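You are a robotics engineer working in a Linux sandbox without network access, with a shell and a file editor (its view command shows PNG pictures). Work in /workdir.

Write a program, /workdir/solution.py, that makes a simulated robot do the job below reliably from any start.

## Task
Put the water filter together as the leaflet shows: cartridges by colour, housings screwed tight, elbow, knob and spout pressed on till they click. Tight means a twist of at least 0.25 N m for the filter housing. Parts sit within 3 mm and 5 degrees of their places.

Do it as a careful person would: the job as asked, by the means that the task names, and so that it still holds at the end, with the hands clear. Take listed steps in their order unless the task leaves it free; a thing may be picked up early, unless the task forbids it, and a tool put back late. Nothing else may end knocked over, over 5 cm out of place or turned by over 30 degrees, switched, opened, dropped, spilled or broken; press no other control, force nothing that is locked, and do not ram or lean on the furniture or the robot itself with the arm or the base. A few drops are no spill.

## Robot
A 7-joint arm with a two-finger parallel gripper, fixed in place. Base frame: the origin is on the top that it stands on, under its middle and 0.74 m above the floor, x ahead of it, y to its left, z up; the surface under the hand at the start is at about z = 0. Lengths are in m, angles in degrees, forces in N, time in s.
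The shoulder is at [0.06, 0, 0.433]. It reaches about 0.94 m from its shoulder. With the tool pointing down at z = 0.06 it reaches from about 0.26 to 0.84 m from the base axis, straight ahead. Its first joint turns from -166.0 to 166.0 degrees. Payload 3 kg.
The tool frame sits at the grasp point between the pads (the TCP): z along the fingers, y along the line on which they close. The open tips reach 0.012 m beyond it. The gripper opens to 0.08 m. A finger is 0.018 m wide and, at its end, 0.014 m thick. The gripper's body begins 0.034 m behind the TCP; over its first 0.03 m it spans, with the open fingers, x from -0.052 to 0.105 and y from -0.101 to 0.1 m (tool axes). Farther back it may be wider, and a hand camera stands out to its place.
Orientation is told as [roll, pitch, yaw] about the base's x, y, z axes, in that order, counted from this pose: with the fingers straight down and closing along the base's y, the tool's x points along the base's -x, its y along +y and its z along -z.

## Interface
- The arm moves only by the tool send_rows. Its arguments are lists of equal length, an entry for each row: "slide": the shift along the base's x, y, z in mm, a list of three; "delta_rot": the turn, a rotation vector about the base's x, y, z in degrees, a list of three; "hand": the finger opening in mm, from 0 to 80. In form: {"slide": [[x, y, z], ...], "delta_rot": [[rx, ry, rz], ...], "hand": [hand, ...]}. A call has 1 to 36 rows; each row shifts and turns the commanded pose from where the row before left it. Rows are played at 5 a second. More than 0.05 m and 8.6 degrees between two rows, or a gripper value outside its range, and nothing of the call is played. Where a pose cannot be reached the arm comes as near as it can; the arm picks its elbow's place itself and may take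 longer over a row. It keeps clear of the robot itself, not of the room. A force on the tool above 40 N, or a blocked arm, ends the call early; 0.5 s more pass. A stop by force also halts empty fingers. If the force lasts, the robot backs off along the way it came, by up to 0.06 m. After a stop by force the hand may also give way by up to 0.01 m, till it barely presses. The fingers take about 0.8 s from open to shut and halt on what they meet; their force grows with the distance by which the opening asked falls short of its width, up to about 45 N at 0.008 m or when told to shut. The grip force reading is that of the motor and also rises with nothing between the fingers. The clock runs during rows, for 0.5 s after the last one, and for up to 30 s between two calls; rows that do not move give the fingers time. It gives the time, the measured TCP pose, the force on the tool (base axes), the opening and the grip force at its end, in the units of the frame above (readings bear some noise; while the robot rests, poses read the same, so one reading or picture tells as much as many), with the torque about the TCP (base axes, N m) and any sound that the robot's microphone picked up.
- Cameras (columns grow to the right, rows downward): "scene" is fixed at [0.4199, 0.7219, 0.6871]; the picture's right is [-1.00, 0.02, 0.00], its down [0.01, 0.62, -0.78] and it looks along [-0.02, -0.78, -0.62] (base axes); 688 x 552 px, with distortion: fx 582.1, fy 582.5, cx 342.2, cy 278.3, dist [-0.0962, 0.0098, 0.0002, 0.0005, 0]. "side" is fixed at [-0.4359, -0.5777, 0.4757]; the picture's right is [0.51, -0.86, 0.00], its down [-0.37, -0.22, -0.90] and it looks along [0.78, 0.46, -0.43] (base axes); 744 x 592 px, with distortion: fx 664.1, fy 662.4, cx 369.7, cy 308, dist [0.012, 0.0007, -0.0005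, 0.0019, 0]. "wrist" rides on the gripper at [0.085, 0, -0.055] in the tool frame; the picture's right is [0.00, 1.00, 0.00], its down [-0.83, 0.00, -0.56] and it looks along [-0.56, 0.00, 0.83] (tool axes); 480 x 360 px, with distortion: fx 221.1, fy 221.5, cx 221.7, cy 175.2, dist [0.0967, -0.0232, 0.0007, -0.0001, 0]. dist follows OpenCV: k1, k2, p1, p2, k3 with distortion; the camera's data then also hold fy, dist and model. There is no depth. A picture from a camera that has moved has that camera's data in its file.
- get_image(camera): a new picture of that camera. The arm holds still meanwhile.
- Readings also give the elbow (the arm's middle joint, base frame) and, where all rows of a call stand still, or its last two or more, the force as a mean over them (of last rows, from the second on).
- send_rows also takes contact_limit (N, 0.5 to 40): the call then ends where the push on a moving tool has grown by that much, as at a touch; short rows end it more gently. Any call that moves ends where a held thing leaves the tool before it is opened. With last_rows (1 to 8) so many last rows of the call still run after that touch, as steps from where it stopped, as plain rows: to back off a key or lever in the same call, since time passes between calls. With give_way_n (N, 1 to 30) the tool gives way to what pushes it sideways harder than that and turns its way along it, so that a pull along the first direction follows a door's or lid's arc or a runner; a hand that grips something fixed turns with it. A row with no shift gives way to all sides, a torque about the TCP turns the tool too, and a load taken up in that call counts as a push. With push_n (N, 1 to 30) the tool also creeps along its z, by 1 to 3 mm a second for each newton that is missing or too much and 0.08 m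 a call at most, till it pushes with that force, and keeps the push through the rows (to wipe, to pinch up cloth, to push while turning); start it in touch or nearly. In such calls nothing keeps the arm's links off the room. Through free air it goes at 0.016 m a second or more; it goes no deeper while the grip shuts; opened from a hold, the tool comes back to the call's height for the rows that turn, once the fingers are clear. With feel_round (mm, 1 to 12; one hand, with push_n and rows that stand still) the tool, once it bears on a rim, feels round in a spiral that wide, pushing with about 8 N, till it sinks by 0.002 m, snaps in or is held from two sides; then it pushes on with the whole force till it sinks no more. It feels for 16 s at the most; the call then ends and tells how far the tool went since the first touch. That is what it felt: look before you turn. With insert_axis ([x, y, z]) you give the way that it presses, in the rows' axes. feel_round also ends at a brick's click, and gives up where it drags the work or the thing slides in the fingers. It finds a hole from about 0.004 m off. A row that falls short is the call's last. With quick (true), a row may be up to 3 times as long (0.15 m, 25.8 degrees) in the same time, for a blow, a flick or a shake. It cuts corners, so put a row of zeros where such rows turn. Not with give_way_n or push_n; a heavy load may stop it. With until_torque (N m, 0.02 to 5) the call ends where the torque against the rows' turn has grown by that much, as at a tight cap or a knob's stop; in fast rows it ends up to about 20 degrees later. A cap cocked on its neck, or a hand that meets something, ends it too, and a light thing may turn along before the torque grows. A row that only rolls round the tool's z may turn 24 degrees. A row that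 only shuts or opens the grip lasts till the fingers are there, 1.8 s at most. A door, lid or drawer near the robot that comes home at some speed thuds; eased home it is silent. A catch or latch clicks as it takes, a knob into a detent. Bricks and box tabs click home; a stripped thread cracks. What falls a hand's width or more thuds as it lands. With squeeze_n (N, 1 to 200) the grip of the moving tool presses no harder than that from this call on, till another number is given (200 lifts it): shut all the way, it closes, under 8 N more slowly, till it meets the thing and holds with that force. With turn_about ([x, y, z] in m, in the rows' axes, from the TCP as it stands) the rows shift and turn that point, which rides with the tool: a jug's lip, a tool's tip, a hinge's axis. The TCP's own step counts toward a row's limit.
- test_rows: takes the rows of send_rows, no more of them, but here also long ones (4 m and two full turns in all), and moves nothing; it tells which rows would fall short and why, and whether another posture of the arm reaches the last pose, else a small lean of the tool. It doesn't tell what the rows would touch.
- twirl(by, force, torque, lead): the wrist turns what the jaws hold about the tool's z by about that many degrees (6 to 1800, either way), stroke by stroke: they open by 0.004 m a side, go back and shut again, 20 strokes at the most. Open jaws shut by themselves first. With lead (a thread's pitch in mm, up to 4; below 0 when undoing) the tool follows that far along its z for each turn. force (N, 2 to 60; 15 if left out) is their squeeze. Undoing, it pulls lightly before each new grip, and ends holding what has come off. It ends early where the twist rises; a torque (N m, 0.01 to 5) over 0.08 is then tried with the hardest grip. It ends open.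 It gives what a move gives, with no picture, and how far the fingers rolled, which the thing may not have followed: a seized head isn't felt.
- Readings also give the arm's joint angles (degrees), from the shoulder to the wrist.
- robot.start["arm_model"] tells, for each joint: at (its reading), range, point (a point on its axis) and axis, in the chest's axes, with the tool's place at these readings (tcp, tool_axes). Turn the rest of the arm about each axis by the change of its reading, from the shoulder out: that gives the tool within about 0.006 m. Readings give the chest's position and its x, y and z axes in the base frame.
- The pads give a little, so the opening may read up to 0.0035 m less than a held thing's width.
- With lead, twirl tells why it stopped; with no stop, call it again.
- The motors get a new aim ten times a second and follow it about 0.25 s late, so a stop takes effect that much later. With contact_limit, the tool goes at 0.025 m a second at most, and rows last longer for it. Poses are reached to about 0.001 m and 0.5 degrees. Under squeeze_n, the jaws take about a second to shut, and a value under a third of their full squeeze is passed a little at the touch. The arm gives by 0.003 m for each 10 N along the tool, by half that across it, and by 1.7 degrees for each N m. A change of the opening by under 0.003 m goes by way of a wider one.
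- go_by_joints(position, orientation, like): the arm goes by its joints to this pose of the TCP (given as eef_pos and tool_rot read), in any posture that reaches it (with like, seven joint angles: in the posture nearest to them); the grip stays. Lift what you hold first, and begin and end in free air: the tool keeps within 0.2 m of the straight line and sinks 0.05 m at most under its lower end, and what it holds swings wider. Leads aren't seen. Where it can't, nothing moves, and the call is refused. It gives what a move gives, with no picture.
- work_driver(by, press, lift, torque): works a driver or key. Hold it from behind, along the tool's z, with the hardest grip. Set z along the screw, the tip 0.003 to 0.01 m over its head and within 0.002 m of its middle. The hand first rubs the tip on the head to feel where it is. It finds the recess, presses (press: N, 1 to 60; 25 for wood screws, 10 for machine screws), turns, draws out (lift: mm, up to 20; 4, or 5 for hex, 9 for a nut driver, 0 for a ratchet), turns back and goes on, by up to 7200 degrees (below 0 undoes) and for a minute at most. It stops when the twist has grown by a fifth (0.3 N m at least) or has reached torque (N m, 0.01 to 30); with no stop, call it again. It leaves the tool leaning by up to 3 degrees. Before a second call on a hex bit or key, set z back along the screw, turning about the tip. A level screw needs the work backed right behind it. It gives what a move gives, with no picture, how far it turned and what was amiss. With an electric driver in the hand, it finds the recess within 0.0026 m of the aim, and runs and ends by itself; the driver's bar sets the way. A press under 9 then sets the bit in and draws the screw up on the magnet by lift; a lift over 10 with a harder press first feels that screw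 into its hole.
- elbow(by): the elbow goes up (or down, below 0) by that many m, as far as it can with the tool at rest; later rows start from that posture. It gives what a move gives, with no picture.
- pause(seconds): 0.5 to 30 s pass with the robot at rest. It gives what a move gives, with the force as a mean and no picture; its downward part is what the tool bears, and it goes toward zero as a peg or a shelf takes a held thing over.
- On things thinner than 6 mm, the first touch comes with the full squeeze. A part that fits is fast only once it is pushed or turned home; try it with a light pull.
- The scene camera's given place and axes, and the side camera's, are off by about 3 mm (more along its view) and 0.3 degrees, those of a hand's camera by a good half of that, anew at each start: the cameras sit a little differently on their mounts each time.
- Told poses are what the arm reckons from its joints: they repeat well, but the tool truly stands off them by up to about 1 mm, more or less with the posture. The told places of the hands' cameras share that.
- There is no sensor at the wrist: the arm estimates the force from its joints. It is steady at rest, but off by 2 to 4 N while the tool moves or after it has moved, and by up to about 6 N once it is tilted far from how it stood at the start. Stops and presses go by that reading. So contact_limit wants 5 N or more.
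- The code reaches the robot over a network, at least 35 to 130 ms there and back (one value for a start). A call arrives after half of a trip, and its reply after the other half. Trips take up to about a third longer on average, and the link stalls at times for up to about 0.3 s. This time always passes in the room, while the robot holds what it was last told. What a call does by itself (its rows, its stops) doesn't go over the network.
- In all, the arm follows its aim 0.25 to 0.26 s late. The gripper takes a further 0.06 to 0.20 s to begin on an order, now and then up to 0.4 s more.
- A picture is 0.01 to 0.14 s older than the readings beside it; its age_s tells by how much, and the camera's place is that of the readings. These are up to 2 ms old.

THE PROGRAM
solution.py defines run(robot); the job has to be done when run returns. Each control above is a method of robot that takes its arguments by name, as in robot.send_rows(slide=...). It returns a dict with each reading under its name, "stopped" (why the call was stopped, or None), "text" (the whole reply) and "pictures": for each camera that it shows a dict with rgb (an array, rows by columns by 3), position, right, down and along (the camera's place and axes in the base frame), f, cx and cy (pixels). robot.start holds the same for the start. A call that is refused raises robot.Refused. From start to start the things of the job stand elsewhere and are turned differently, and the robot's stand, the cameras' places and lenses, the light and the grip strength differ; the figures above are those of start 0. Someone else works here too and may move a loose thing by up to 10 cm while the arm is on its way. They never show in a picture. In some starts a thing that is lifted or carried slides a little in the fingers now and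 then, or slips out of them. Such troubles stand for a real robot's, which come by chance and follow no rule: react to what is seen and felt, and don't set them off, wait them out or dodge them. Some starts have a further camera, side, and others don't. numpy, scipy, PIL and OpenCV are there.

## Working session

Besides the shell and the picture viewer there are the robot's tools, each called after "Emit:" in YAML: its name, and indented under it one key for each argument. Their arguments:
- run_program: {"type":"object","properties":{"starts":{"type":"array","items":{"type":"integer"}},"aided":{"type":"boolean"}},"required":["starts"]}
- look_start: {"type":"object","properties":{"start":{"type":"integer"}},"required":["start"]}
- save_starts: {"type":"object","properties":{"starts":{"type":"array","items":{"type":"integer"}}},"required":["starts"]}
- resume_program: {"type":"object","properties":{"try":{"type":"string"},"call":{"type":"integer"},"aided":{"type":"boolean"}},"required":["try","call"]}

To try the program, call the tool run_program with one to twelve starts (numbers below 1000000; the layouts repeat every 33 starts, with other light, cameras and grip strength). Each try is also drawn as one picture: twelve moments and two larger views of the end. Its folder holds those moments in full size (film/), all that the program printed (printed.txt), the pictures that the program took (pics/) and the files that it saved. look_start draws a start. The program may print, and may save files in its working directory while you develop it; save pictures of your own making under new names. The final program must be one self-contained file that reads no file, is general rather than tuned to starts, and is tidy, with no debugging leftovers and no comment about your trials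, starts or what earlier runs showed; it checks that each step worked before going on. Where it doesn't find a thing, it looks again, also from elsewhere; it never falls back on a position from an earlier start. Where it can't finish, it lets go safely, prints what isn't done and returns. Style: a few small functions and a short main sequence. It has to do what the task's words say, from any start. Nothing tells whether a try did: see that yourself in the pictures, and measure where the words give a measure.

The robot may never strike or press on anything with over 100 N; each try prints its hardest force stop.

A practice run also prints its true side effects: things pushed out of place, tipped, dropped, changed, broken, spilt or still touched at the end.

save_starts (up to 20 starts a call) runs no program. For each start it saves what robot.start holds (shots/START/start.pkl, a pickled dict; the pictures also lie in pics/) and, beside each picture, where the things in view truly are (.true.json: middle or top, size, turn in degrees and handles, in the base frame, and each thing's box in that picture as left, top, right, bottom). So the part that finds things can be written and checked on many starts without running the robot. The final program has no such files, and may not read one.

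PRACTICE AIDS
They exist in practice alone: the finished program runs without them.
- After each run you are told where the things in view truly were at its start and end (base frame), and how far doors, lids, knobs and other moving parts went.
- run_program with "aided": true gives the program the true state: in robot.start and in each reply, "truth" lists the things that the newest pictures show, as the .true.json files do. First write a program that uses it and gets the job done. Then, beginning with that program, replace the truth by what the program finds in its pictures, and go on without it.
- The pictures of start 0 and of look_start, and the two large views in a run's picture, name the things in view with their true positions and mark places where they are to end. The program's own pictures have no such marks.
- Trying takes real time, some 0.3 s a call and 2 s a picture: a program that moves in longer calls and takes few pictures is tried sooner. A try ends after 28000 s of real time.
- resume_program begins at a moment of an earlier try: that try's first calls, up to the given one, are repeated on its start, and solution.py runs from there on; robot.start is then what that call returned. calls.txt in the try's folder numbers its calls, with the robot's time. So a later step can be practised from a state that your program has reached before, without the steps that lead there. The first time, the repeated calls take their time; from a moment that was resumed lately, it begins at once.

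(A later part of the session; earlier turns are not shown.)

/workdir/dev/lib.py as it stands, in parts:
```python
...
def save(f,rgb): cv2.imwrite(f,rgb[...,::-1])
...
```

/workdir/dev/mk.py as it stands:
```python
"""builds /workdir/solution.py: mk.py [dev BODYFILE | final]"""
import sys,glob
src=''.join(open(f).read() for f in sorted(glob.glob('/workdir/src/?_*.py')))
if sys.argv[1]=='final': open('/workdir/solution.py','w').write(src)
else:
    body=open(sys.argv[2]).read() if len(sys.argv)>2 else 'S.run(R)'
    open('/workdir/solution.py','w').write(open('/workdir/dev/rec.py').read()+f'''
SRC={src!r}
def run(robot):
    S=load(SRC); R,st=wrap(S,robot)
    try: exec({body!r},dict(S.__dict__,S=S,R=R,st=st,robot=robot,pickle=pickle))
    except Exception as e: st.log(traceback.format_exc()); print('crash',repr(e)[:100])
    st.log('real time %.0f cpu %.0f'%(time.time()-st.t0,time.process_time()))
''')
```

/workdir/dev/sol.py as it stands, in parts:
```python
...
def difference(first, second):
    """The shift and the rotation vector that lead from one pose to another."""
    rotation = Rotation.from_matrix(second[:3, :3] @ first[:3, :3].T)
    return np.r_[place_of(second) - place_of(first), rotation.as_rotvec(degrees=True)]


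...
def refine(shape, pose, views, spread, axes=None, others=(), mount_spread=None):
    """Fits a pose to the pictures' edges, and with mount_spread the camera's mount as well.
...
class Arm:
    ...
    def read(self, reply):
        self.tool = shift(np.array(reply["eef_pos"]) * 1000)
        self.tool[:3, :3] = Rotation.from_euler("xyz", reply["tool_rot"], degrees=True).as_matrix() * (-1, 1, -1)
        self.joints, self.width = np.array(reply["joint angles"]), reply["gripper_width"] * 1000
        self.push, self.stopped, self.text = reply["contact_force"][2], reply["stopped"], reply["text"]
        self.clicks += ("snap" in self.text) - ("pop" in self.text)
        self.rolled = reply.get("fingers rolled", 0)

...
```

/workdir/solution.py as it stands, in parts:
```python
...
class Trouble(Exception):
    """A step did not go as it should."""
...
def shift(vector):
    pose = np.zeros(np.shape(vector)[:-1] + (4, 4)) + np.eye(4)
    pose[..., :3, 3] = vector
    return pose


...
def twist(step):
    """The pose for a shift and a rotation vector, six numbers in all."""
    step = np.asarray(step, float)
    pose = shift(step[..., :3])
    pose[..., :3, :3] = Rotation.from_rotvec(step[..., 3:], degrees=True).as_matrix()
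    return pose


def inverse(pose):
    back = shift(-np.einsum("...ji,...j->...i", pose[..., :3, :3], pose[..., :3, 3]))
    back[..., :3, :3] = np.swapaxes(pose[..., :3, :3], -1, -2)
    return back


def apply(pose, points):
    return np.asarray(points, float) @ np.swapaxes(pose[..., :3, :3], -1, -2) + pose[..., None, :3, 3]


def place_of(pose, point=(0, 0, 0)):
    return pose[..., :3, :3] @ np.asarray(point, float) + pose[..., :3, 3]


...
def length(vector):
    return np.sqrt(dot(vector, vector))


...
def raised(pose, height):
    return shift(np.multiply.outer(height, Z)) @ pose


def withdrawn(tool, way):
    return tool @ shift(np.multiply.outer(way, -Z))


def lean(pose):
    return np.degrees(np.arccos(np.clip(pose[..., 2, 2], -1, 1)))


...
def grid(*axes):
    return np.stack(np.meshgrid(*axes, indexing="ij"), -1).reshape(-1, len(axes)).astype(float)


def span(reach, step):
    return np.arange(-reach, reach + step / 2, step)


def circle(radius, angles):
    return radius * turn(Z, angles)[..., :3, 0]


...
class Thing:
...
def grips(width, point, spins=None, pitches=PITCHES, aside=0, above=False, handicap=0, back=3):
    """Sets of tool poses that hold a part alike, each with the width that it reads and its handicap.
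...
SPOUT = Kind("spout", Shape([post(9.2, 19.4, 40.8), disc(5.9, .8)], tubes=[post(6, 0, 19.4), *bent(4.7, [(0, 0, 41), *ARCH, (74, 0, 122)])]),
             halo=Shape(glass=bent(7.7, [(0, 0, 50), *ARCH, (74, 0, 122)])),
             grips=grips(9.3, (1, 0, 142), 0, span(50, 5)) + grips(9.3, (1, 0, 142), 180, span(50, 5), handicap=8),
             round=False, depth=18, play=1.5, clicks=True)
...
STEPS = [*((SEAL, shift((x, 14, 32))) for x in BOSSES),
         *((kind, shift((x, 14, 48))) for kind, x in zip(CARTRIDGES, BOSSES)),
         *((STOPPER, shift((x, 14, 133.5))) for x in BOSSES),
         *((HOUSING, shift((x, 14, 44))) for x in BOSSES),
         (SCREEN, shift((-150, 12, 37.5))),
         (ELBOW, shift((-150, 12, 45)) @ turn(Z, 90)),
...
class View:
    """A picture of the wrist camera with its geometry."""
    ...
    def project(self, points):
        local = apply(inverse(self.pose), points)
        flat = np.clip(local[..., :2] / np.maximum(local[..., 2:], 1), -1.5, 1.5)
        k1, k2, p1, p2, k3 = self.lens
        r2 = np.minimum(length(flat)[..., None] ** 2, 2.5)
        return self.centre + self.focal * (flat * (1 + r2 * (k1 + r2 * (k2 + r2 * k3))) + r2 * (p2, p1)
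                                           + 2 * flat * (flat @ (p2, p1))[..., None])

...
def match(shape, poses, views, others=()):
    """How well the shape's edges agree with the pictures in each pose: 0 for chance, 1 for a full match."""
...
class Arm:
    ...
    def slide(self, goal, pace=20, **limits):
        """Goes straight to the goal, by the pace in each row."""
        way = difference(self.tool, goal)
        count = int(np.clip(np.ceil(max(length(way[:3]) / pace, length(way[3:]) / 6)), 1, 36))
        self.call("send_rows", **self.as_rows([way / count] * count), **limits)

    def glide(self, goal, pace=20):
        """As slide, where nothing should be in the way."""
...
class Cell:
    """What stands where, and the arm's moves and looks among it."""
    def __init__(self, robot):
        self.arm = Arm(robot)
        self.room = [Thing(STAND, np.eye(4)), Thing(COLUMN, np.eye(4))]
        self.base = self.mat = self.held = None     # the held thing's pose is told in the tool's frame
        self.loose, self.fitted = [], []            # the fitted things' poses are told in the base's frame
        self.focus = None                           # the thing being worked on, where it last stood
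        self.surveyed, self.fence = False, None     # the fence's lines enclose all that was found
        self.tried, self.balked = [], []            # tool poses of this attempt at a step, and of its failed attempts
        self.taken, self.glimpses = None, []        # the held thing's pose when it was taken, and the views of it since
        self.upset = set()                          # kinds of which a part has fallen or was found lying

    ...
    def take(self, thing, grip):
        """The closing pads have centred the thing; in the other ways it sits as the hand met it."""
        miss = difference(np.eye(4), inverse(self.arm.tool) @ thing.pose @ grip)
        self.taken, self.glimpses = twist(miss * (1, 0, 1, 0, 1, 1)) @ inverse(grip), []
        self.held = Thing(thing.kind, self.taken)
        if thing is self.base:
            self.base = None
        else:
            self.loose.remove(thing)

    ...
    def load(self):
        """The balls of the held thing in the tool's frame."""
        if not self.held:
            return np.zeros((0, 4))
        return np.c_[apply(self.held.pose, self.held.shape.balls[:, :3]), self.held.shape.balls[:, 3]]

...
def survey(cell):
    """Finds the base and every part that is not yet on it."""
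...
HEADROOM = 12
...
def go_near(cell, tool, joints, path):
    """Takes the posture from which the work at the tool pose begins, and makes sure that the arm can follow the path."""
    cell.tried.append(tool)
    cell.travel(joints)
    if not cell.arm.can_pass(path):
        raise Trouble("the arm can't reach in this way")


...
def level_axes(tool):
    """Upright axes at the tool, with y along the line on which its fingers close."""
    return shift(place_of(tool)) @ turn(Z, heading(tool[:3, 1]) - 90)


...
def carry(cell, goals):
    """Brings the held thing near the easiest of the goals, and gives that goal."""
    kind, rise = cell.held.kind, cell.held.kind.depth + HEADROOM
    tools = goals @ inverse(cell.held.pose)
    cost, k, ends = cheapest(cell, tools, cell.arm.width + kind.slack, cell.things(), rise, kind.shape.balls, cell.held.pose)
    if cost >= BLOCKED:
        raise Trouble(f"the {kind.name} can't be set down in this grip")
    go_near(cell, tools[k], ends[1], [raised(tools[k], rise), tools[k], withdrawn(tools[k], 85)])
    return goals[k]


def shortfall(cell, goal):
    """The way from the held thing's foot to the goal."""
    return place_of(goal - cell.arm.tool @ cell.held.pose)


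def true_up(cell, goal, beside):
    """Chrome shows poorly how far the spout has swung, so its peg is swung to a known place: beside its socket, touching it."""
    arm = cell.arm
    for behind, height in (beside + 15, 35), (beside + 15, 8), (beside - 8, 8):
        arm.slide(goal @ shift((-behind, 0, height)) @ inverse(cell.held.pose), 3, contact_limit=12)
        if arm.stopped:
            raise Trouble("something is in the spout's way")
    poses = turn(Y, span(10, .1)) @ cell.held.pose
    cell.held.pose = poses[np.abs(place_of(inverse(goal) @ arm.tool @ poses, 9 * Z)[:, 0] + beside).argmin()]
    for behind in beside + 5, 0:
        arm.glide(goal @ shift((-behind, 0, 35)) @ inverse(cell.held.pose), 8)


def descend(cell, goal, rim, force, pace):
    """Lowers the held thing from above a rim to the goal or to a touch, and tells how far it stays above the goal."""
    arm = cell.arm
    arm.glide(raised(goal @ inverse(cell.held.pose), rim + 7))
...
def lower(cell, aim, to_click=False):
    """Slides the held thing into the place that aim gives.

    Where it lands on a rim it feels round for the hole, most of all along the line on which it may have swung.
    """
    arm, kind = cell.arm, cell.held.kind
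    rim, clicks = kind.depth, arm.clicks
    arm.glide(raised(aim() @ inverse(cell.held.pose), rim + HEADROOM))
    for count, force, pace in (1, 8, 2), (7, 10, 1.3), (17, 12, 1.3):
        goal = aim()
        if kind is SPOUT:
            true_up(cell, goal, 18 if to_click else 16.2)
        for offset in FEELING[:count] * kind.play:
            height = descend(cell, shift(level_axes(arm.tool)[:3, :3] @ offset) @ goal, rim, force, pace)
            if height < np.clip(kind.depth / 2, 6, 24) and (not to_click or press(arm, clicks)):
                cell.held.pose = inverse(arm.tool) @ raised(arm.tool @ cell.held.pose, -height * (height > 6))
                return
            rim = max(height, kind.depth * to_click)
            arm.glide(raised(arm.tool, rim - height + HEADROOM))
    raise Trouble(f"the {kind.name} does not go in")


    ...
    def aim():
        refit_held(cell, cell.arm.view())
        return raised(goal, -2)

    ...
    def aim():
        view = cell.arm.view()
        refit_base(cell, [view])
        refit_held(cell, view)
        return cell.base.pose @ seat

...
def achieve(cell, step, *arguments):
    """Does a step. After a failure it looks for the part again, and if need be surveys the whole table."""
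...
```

View /workdir/tmp/a.png

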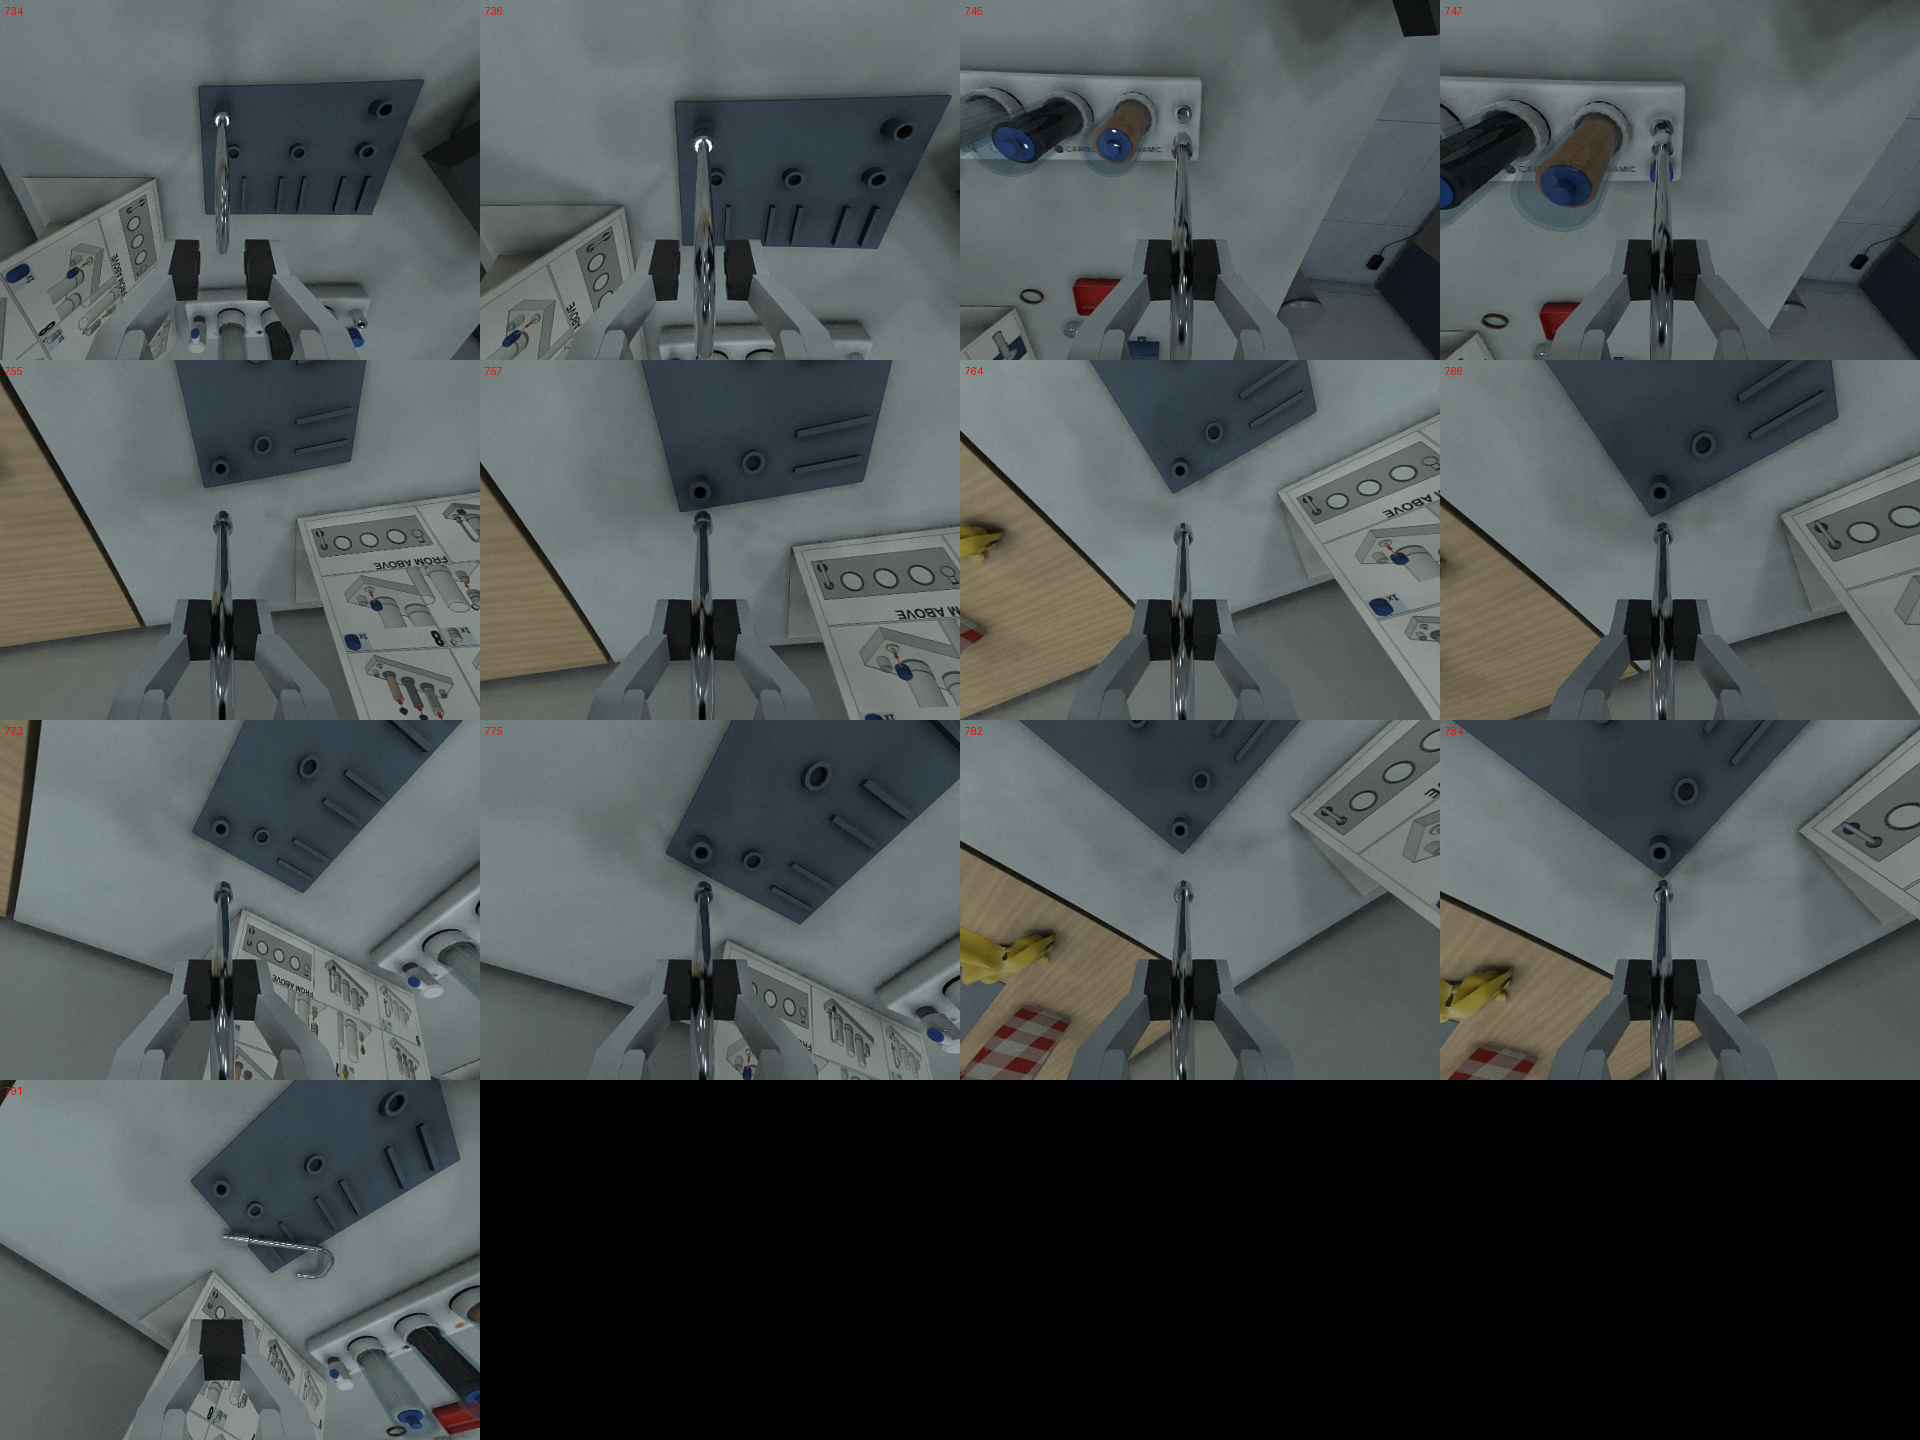

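```bash
cd /workdir; sed -n 345,396p solution.py; sed -n 425,453p solution.py; grep -n "^CAMERA\|^DOWN" solution.py; cat runs/030_start178/pics/801_wrist.json
```

```text
class View:
    """A picture of the wrist camera with its geometry."""

    def __init__(self, picture, tool, opening, mount):
        self.told = shift(np.array(picture["position"]) * 1000)
        axes = np.transpose([picture[name] for name in ("right", "down", "along")])
        self.told[:3, :3] = Rotation.from_matrix(axes).as_matrix()
        self.mount, self.tool = mount, tool
        self.focal = np.array([picture["f"], picture.get("fy", picture["f"])])
        self.centre = np.array([picture["cx"], picture["cy"]])
        self.lens = np.array(picture.get("dist", np.zeros(5)))
        self.rgb = cv2.GaussianBlur(picture["rgb"].astype(np.float32), (0, 0), .7)
        tone = np.log(self.rgb + 6)
        self.tone = tone - np.median(tone[tone.sum(2) >= np.median(tone.sum(2))], 0)
        self.open = np.zeros(self.rgb.shape[:2], np.float32)
        self.open[4:-18, 4:-4] = 1
        for side in (1, -1):
            corners = self.project(apply(tool, (FINGER_CORNERS + Y * opening / 2) * (1, side, 1)))
            cv2.fillConvexPoly(self.open, cv2.convexHull(corners.astype(np.int32)), 0)
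        self.grain = grain_of(self.tone) * self.open[..., None]

    @property
    def pose(self):
        return self.told @ self.mount

    def project(self, points):
        local = apply(inverse(self.pose), points)
        flat = np.clip(local[..., :2] / np.maximum(local[..., 2:], 1), -1.5, 1.5)
        k1, k2, p1, p2, k3 = self.lens
        r2 = np.minimum(length(flat)[..., None] ** 2, 2.5)
        return self.centre + self.focal * (flat * (1 + r2 * (k1 + r2 * (k2 + r2 * k3))) + r2 * (p2, p1)
                                           + 2 * flat * (flat @ (p2, p1))[..., None])

    def rays(self, pixels):
        matrix = np.array([[self.focal[0], 0, self.centre[0]], [0, self.focal[1], self.centre[1]], Z])
        flat = cv2.undistortPoints(pixels.reshape(-1, 1, 2), matrix, self.lens).reshape(-1, 2)
        return unit(np.c_[flat, np.ones(len(flat))] @ self.pose[:3, :3].T)

    def sees(self, points, others=()):
        """The pixels of the points, and which of them are in sight."""
        pixels = self.project(points)
        shows = sample(self.open, pixels) > .99
        shows[shows] = ~hidden(np.asarray(points)[shows], place_of(self.pose), others)
        return pixels, shows

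    def outline(self, shape, poses, others=(), every=1):
        """For a shape in some poses: its edge points, their pixels and normals, and which show."""
        local, tangents, shows = shape.outline(apply(inverse(poses), [place_of(self.pose)]), every)
        pixels, clear = self.sees(apply(poses, local), others)
        along = unit(self.project(apply(poses, local + .1 * tangents)) - pixels)
        return local, pixels, along[..., ::-1] * (1, -1), shows & clear



def match(shape, poses, views, others=()):
    """How well the shape's edges agree with the pictures in each pose: 0 for chance, 1 for a full match."""
    if len(poses) > 500:
        return np.concatenate([match(shape, some, views, others) for some in np.array_split(poses, len(poses) // 500 + 1)])
    every = 1 + 2 * (len(shape.edges[0]) // 120) if len(poses) > 100 else 1
    agreement, count = np.zeros(len(poses)), 12
    for view in views:
        _, pixels, normals, shows = view.outline(shape, poses, others, every)
        agreement += (dot(sample(view.grain, pixels), doubled(normals)) * shows).sum(-1)
        count += shows.sum(-1)
    return agreement / count


def nearest_edges(view, pixels, normals, reach):
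    """How far along its normal the picture's edge lies from each pixel, and how clear that edge is."""
    steps = span(reach + .75, .25)
    profile = sample(view.rgb, pixels[:, None] + steps[:, None] * normals[:, None])
    slope = length(profile[:, 4:] - profile[:, :-4])
    steps, rows = steps[2:-2], np.arange(len(pixels))
    peaks = (slope[:, 1:-1] > slope[:, :-2]) & (slope[:, 1:-1] >= slope[:, 2:])
    k = (slope[:, 1:-1] * peaks / (1 + (steps[1:-1] / reach) ** 2)).argmax(1) + 1
    before, top, after = slope[rows, k - 1], slope[rows, k], slope[rows, k + 1]
    offsets = steps[k] + np.clip((after - before) / (2 * top - before - after + 1e-6), -1, 1) / 8
    agreement = dot(sample(view.grain, pixels + offsets[:, None] * normals), doubled(normals))
    return offsets, np.maximum(agreement, 0) * peaks.any(1)


108:DOWN = turn(Y, 180)
684:CAMERA = shift((85, 0, -55)) @ turn(Y, -34)
{"position": [0.3159, 0.0758, 0.342], "right": [-0.7636, 0.6457, -0.004], "down": [0.5607, 0.6663, 0.4916], "along": [0.3201, 0.3732, -0.8708], "f": 221.1, "cx": 221.7, "cy": 175.2, "fy": 221.5, "dist": [0.0967, -0.0232, 0.0007, -0.0001, 0], "model": "radial", "age_s": 0.019}
```

```bash
cd /workdir; cmp solution.py tmp/final_0635.py && echo same; sed -n 684,697p solution.py
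```

```text
same
CAMERA = shift((85, 0, -55)) @ turn(Y, -34)
BLOCKED = 100       # costs from here on mean that it can't be done

# Balls (x, y, z, radius) that fill a finger, the rest of the hand, the forearm and its turning end.
FINGER_BALLS = np.array([(x, y, 12.3, 0) for x in (-9, 9) for y in (0, 13)]
                        + [(-2, 7, 4.5, 7), (2, 7, 4.5, 7), (0, 9.5, -8, 9), (0, 16, -23, 10)])
HAND_BALLS = np.array([(0, y, -56, 23) for y in span(82, 20.5)] + [(0, y, -92, 33) for y in span(70, 28)]
                      + [(x, y, z, 14) for x in (80, 95) for y in (-5, 5) for z in (-58, -76)]
                      + [(50, 0, -72, 18), (-42, 0, -57, 16), (-42, 0, -75, 16), (0, 0, -148, 54), (0, 0, -205, 60)]
                      + [(-20, -68, -119, 23), (20, -68, -119, 23), (0, -45, -125, 36)])
ARM_BALLS = np.array([(0, 0, 0, 80), (-82, 0, 100, 70), (-82, 0, 200, 75), (-82, 0, 300, 75)])
WRIST_BALLS = np.array([(0, 0, 0, 72), (0, 75, 0, 62), (0, 88, -80, 40)])
```

```bash
cd /workdir; cat > dev/q61.py <<'E'
import sys,glob,json,numpy as np,cv2
sys.path.insert(0,'/workdir')
import solution as S
from PIL import Image
D='runs/030_start178'
def V(n,w=9.3):
    j=json.load(open(f'{D}/pics/{n}_wrist.json')); j['rgb']=np.array(Image.open(f'{D}/pics/{n}_wrist.png').convert('RGB'))
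    v=S.View(j,np.eye(4),w,np.eye(4)); tool=v.told@S.inverse(S.CAMERA)
    if abs(tool[0,1]*0)==0: pass
    # camera axes: right=tool y, down, along
    R=np.array([[0,1,0],[-np.cos(np.radians(34)),0,-np.sin(np.radians(34))],[-np.sin(np.radians(34)),0,np.cos(np.radians(34))]]).T
    C=S.shift((85,0,-55)); C[:3,:3]=R
    tool=v.told@S.inverse(C)
    return S.View(j,tool,w,np.eye(4)),j['rgb']
v,_=V(791,20); tool=S.withdrawn(v.tool,-25); print('lean',S.lean(tool),S.place_of(tool))
best=min(((abs(S.lean(tool@S.inverse(p[0]))),i) for i,(p,w,h) in enumerate(S.SPOUT.grips)))
for i,(p,w,h) in enumerate(S.SPOUT.grips):
    if S.lean(tool@S.inverse(p[0]))<2: print(i,S.lean(tool@S.inverse(p[0])),S.place_of(tool@S.inverse(p[0])))
ims=[]
for i,(p,w,h) in enumerate(S.SPOUT.grips):
    if S.lean(tool@S.inverse(p[0]))<2 and abs(S.place_of(tool@S.inverse(p[0]))[2]-13.5)<3: taken=S.inverse(p[0])
for n in (801,803,811,813,840):
    v,rgb=V(n); v.told=S.inverse(v.tool)@v.told
    axes=S.inverse(v.tool)@S.level_axes(v.tool)
    slips=S.grid([0],[0],np.arange(-22,5),[0],S.span(20,1),[0])
    poses=axes@S.twist(slips)@S.inverse(axes)@taken
    m=S.match(S.SPOUT.shape,poses,[v]); k=np.argmax(m-np.minimum(S.length(slips),13)/60)
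    print(n,'chosen',slips[k],m[k].round(2),'best',slips[m.argmax()],m.max().round(2),'zero',m[S.length(slips).argmin()].round(2))
    z=5; x0,y0,x1,y1=182,100,262,260
    im=cv2.resize(rgb[y0:y1,x0:x1],None,fx=z,fy=z,interpolation=cv2.INTER_CUBIC); im=np.clip(im*1.4,0,255).astype(np.uint8)
    for pose,c,dx in ((taken,(255,0,0),-14),(poses[k],(0,255,0),14)):
        for h in (0,19.4,40.8):
            px=v.project(S.apply(pose,[(0,0,h)]))[0]
            cv2.circle(im,(int((px[0]+dx-x0+.5)*z),int((px[1]-y0+.5)*z)),4,c,-1)
    ims.append(im)
Image.fromarray(np.hstack(ims)).save('tmp/a.png')
E
OMP_NUM_THREADS=1 timeout 100 python3 dev/q61.py
```

```text
lean 173.12149280969712 [ 280.38413965 -309.06665063  159.31027883]
11 1.9042146117425547 [ 276.83289911 -313.97701998   14.44289885]
32 1.9042146117425547 [ 278.23785034 -312.5550994    14.37767685]
801 chosen [ 0.  0.  0.  0. -1.  0.] 0.02 best [ 0.  0. -6.  0. 12.  0.] 0.08 zero -0.02
803 chosen [0. 0. 0. 0. 0. 0.] 0.01 best [ 0.  0.  3.  0. 16.  0.] 0.07 zero 0.01
811 chosen [0. 0. 0. 0. 0. 0.] 0.05 best [ 0.  0. -3.  0.  2.  0.] 0.06 zero 0.05
813 chosen [0. 0. 1. 0. 1. 0.] 0.01 best [ 0.  0.  2.  0. 17.  0.] 0.05 zero -0.03
840 chosen [0. 0. 0. 0. 0. 0.] 0.01 best [  0.   0. -13.   0.  -6.   0.] 0.08 zero 0.01
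```

View /workdir/tmp/a.png

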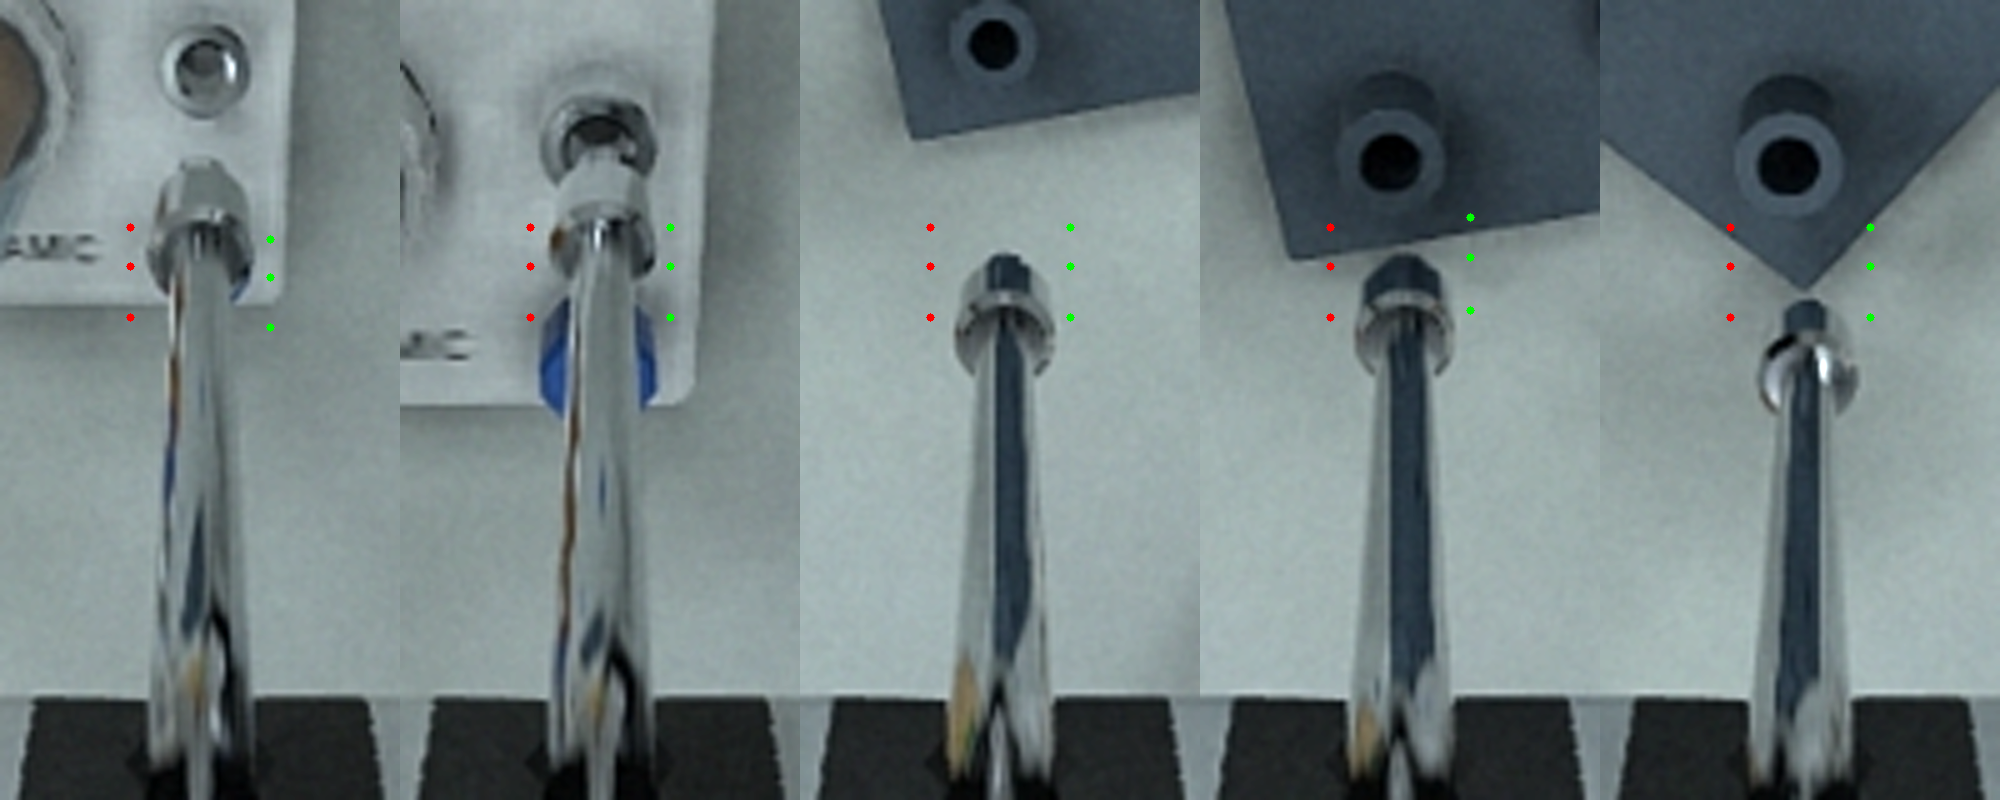

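```bash
cd /workdir; sed -i 's/^for n in (801,803,811,813,840):/taken=S.inverse(S.SPOUT.grips[11][0][0])\nfor n in (801,803,811,813,820,829,840):/' dev/q61.py; sed -i 's/; tool=S.withdrawn(v.tool,-25)/; tool=S.withdrawn(v.tool,-25)/' dev/q61.py
python3 - <<'E'
s=open('/workdir/dev/q61.py').read()
s=s.replace("    z=5;","    r=S.refine(S.SPOUT.shape,poses[k],[v],(.5,.5,1,.5,.7,1),axes); print('   refined',S.difference(S.inverse(axes)@taken,S.inverse(axes)@r).round(1),S.match(S.SPOUT.shape,r[None],[v]).round(2)); print('   by drop',[(int(d),float(slips[slips[:,2]==d][m[slips[:,2]==d].argmax(),4]),round(float(m[slips[:,2]==d].max()),2)) for d in range(-22,5,2)])\n    z=4;")
open('/workdir/dev/q61.py','w').write(s)
E
OMP_NUM_THREADS=1 timeout 100 python3 dev/q61.py
```

```text
lean 173.12149280969712 [ 280.38413965 -309.06665063  159.31027883]
11 1.9042146117425547 [ 276.83289911 -313.97701998   14.44289885]
32 1.9042146117425547 [ 278.23785034 -312.5550994    14.37767685]
801 chosen [ 0.  0. -2.  0.  3.  0.] 0.42 best [  0.   0. -19.   0.   1.   0.] 0.47 zero 0.21
   refined [-6.6  0.2 -2.   0.1  2.7 -0.1] [0.47]
   by drop [(-22, 0.0, 0.44), (-20, 0.0, 0.44), (-18, 1.0, 0.45), (-16, 1.0, 0.46), (-14, 2.0, 0.45), (-12, 1.0, 0.44), (-10, 1.0, 0.43), (-8, 2.0, 0.42), (-6, 2.0, 0.44), (-4, 3.0, 0.42), (-2, 3.0, 0.42), (0, 3.0, 0.39), (2, 4.0, 0.38), (4, 4.0, 0.38)]
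803 chosen [ 0.  0. -7.  0.  3.  0.] 0.43 best [  0.   0. -19.   0.   1.   0.] 0.49 zero 0.22
   refined [-7.1  0.4 -7.2  0.2  2.8 -0.4] [0.53]
   by drop [(-22, 0.0, 0.45), (-20, 1.0, 0.48), (-18, 1.0, 0.49), (-16, 1.0, 0.44), (-14, 2.0, 0.48), (-12, 2.0, 0.45), (-10, 2.0, 0.44), (-8, 3.0, 0.4), (-6, 3.0, 0.41), (-4, 4.0, 0.36), (-2, 4.0, 0.36), (0, -6.0, 0.32), (2, -6.0, 0.34), (4, -6.0, 0.35)]
811 chosen [ 0.  0.  0.  0. -5.  0.] 0.42 best [  0.   0. -12.   0.  -7.   0.] 0.45 zero 0.14
   refined [13.2  0.7  1.   0.2 -5.2  0.2] [0.53]
   by drop [(-22, -9.0, 0.39), (-20, -9.0, 0.43), (-18, -9.0, 0.4), (-16, -8.0, 0.44), (-14, -8.0, 0.42), (-12, -7.0, 0.45), (-10, -7.0, 0.42), (-8, -6.0, 0.41), (-6, -6.0, 0.4), (-4, -6.0, 0.39), (-2, -6.0, 0.38), (0, -5.0, 0.42), (2, -4.0, 0.37), (4, -4.0, 0.4)]
813 chosen [ 0.  0.  0.  0. -5.  0.] 0.43 best [  0.   0. -16.   0.  -8.   0.] 0.5 zero 0.16
   refined [13.   0.6  1.   0.2 -5.2  0.1] [0.54]
   by drop [(-22, -9.0, 0.48), (-20, -9.0, 0.48), (-18, -9.0, 0.47), (-16, -8.0, 0.5), (-14, -8.0, 0.49), (-12, -7.0, 0.48), (-10, -7.0, 0.49), (-8, -7.0, 0.46), (-6, -6.0, 0.46), (-4, -6.0, 0.44), (-2, -5.0, 0.41), (0, -5.0, 0.43), (2, -4.0, 0.4), (4, -4.0, 0.39)]
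820 chosen [  0.   0. -15.   0. -13.   0.] 0.43 best [  0.   0. -15.   0. -13.   0.] 0.43 zero 0.11
   refined [ 32.7   1.4 -10.1   0.4 -13.1   0.2] [0.66]
   by drop [(-22, -15.0, 0.41), (-20, -14.0, 0.38), (-18, -14.0, 0.41), (-16, -13.0, 0.41), (-14, -13.0, 0.41), (-12, -12.0, 0.41), (-10, -12.0, 0.39), (-8, -11.0, 0.35), (-6, -11.0, 0.33), (-4, -11.0, 0.34), (-2, -10.0, 0.32), (0, -10.0, 0.34), (2, -10.0, 0.32), (4, -9.0, 0.33)]
829 chosen [  0.   0. -21.   0. -14.   0.] 0.41 best [  0.   0. -21.   0. -14.   0.] 0.41 zero 0.09
   refined [ 34.7   1.1 -15.3   0.3 -13.9   0.4] [0.57]
   by drop [(-22, -16.0, 0.39), (-20, -14.0, 0.38), (-18, -13.0, 0.38), (-16, -13.0, 0.38), (-14, -12.0, 0.39), (-12, -12.0, 0.38), (-10, -11.0, 0.35), (-8, -11.0, 0.33), (-6, -13.0, 0.3), (-4, -10.0, 0.32), (-2, -12.0, 0.31), (0, -10.0, 0.28), (2, -9.0, 0.31), (4, -9.0, 0.3)]
840 chosen [ 0.  0. -1.  0.  6.  0.] 0.26 best [  0.   0. -15.   0. -12.   0.] 0.37 zero 0.1
   refined [-15.3  -0.9  -0.8  -0.3   6.    0.2] [0.26]
   by drop [(-22, -14.0, 0.34), (-20, -13.0, 0.36), (-18, -13.0, 0.34), (-16, -12.0, 0.35), (-14, -12.0, 0.34), (-12, -11.0, 0.33), (-10, -13.0, 0.32), (-8, -13.0, 0.29), (-6, -9.0, 0.29), (-4, -12.0, 0.29), (-2, -9.0, 0.27), (0, -11.0, 0.28), (2, -9.0, 0.26), (4, -8.0, 0.28)]
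```

View /workdir/tmp/a.png

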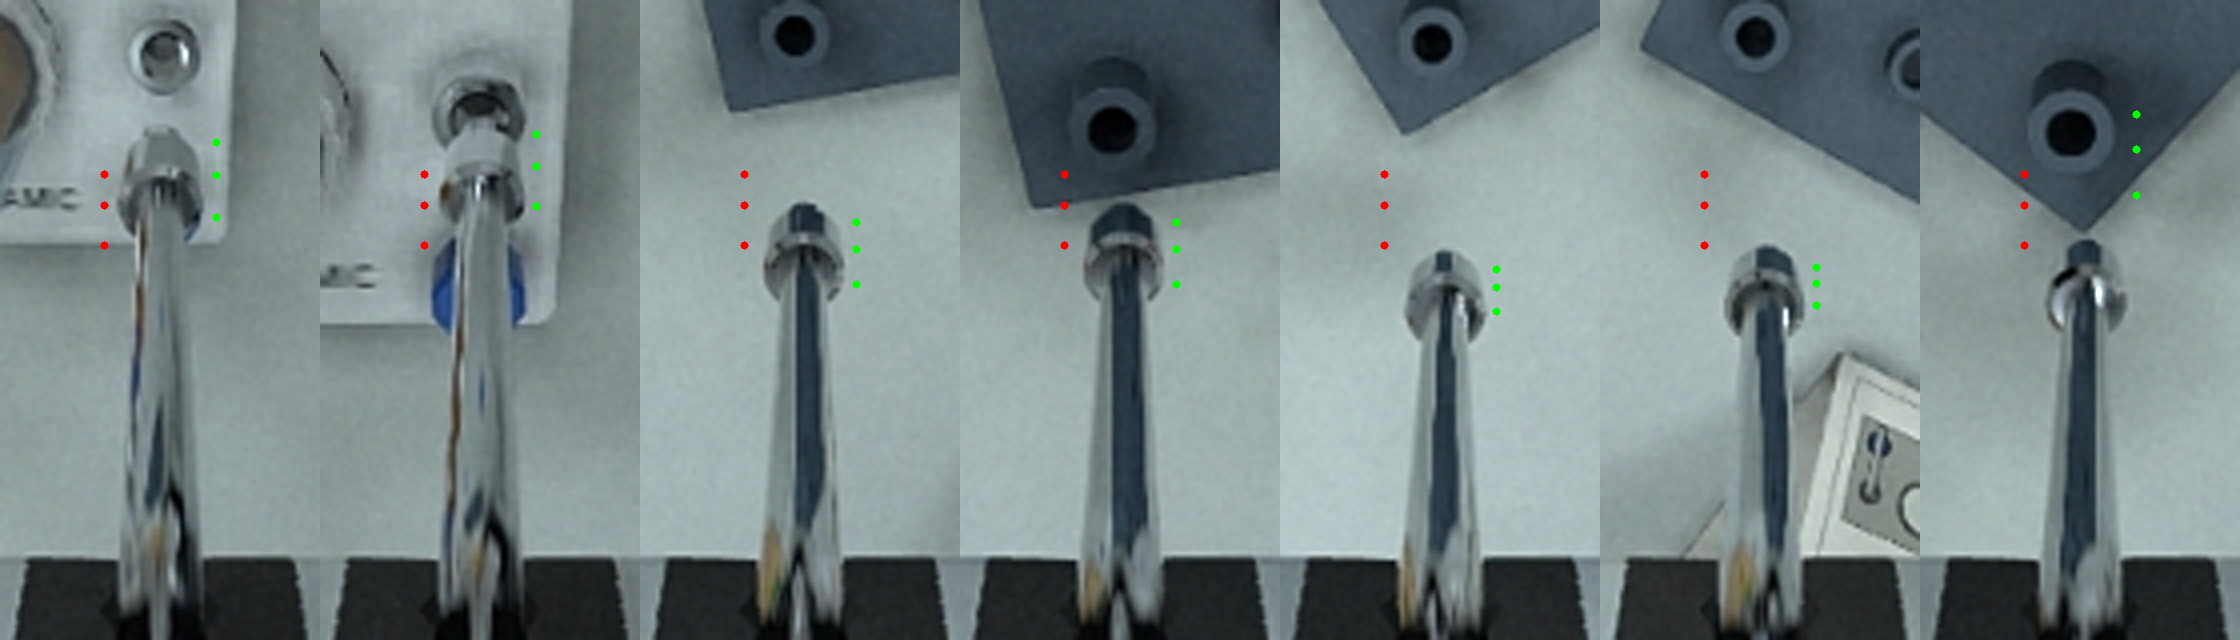

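```bash
cd /workdir; grep -ln "def true_up" src/*; python3 - <<'E'
import glob
def sub(old,new):
    for f in glob.glob('/workdir/src/?_*.py'):
        s=open(f).read()
        if old in s:
            assert s.count(old)==1; open(f,'w').write(s.replace(old,new)); return
    raise SystemExit('missing '+old)
sub('''    """Chrome shows poorly how far the spout has swung, so its peg is swung to a known place: beside its socket, touching it."""
    arm = cell.arm
    for behind, height in (beside + 15, 35), (beside + 15, 8), (beside - 8, 8):
        arm.slide(goal @ shift((-behind, 0, height)) @ inverse(cell.held.pose), 3, contact_limit=12)
        if arm.stopped:
            raise Trouble("something is in the spout's way")
''','''    """Chrome shows poorly how far the spout has swung, so its peg is swung to a known place: beside its socket, touching it.

    If it meets the floor of the socket on its way down, that tells how far it has slid in the fingers.
    """
    def is_stopped(behind, height):
        arm.slide(goal @ shift((-behind, 0, height)) @ inverse(cell.held.pose), 3, contact_limit=12)
        return arm.stopped

    arm = cell.arm
    if not is_stopped(beside + 15, 45) and is_stopped(beside + 15, 8):
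        cell.held.pose = inverse(arm.tool) @ raised(arm.tool @ cell.held.pose, shortfall(cell, goal)[2] - 4)
        arm.glide(raised(arm.tool, 12))
    if arm.stopped or is_stopped(beside - 8, 8):
        raise Trouble("something is in the spout's way")
''')
sub("If it meets the floor of the socket on its way down","If it meets the floor beside the socket on its way down")
sub('''    arm.glide(raised(aim() @ inverse(cell.held.pose), rim + HEADROOM))
''','''    arm.glide(raised(aim() @ inverse(cell.held.pose), rim + HEADROOM + 15 * (kind is SPOUT)))
''')
sub('''    go_near(cell, tools[k], ends[1], [raised(tools[k], rise), tools[k], withdrawn(tools[k], 85)])
    return goals[k]
''','''    go_near(cell, tools[k], ends[1], [raised(tools[k], rise), tools[k], withdrawn(tools[k], 85)])
    cell.glimpses = []
    return goals[k]
''')
sub("self.taken, self.glimpses = twist(miss * (1, 0, 1, 0, 1, 1)) @ inverse(grip), []","self.taken = twist(miss * (1, 0, 1, 0, 1, 1)) @ inverse(grip)")
sub("the held thing's pose when it was taken, and the views of it since","the held thing's pose when it was taken, and the views of it since it was carried")
E
cat > dev/x9.py <<'E'
cell=S.Cell(R); st.most=10
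S.survey(cell)
cell.fitted=[S.Thing(k,s.copy()) for k,s in S.STEPS[:15]]
S.SPOUT.grips=S.grips(9.3,(2,0,158),0,S.span(15,5))
take=cell.take
def take2(thing,grip,S=S,cell=cell,take=take):
    take(thing,grip); cell.taken=cell.taken@S.shift((1,0,16)); cell.held.pose=cell.taken
cell.take=take2
tu=S.true_up
def tu2(cell,goal,beside,S=S,tu=tu):
    a=cell.held.pose; tu(cell,goal,beside); print('trued',S.difference(a,cell.held.pose).round(1),'from taken',S.difference(cell.taken,cell.held.pose).round(1),'t',S.length(S.place_of(cell.held.pose)).round(1))
S.true_up=tu2
S.TRIES=2
S.achieve(cell,S.fit,*S.STEPS[15])
print('done, clicks',cell.arm.clicks)
E
python3 dev/mk.py dev dev/x9.py; echo "    raise RuntimeError('end of experiment')" >> solution.py; tail -5 solution.py | cut -c1-150; grep -n "glimpses" src/*
```

```text
src/i_handling.py
    S=load(SRC); R,st=wrap(S,robot)
    try: exec("cell=S.Cell(R); st.most=10\nS.survey(cell)\ncell.fitted=[S.Thing(k,s.copy()) for k,s in S.STEPS[:15]]\nS.SPOUT.grips=S.grips(9.3,(2,0,1
    except Exception as e: st.log(traceback.format_exc()); print('crash',repr(e)[:100])
    st.log('real time %.0f cpu %.0f'%(time.time()-st.t0,time.process_time()))
    raise RuntimeError('end of experiment')
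src/g_cell.py:14:        self.taken, self.glimpses = None, []        # the held thing's pose when it was taken, and the views of it since it was carried
src/i_handling.py:115:    if cell.held.kind is SPOUT and cell.glimpses:
src/i_handling.py:118:    cell.glimpses = [*cell.glimpses[-2:], view]
src/i_handling.py:122:    pose = poses[np.argmax(match(shape, poses, cell.glimpses) - np.minimum(length(slips), 13) / 60)]
src/i_handling.py:123:    cell.held.pose = refine(shape, pose, cell.glimpses, (.5, .5, 1, .5, .7, 1), axes)
src/i_handling.py:134:    cell.glimpses = []
```

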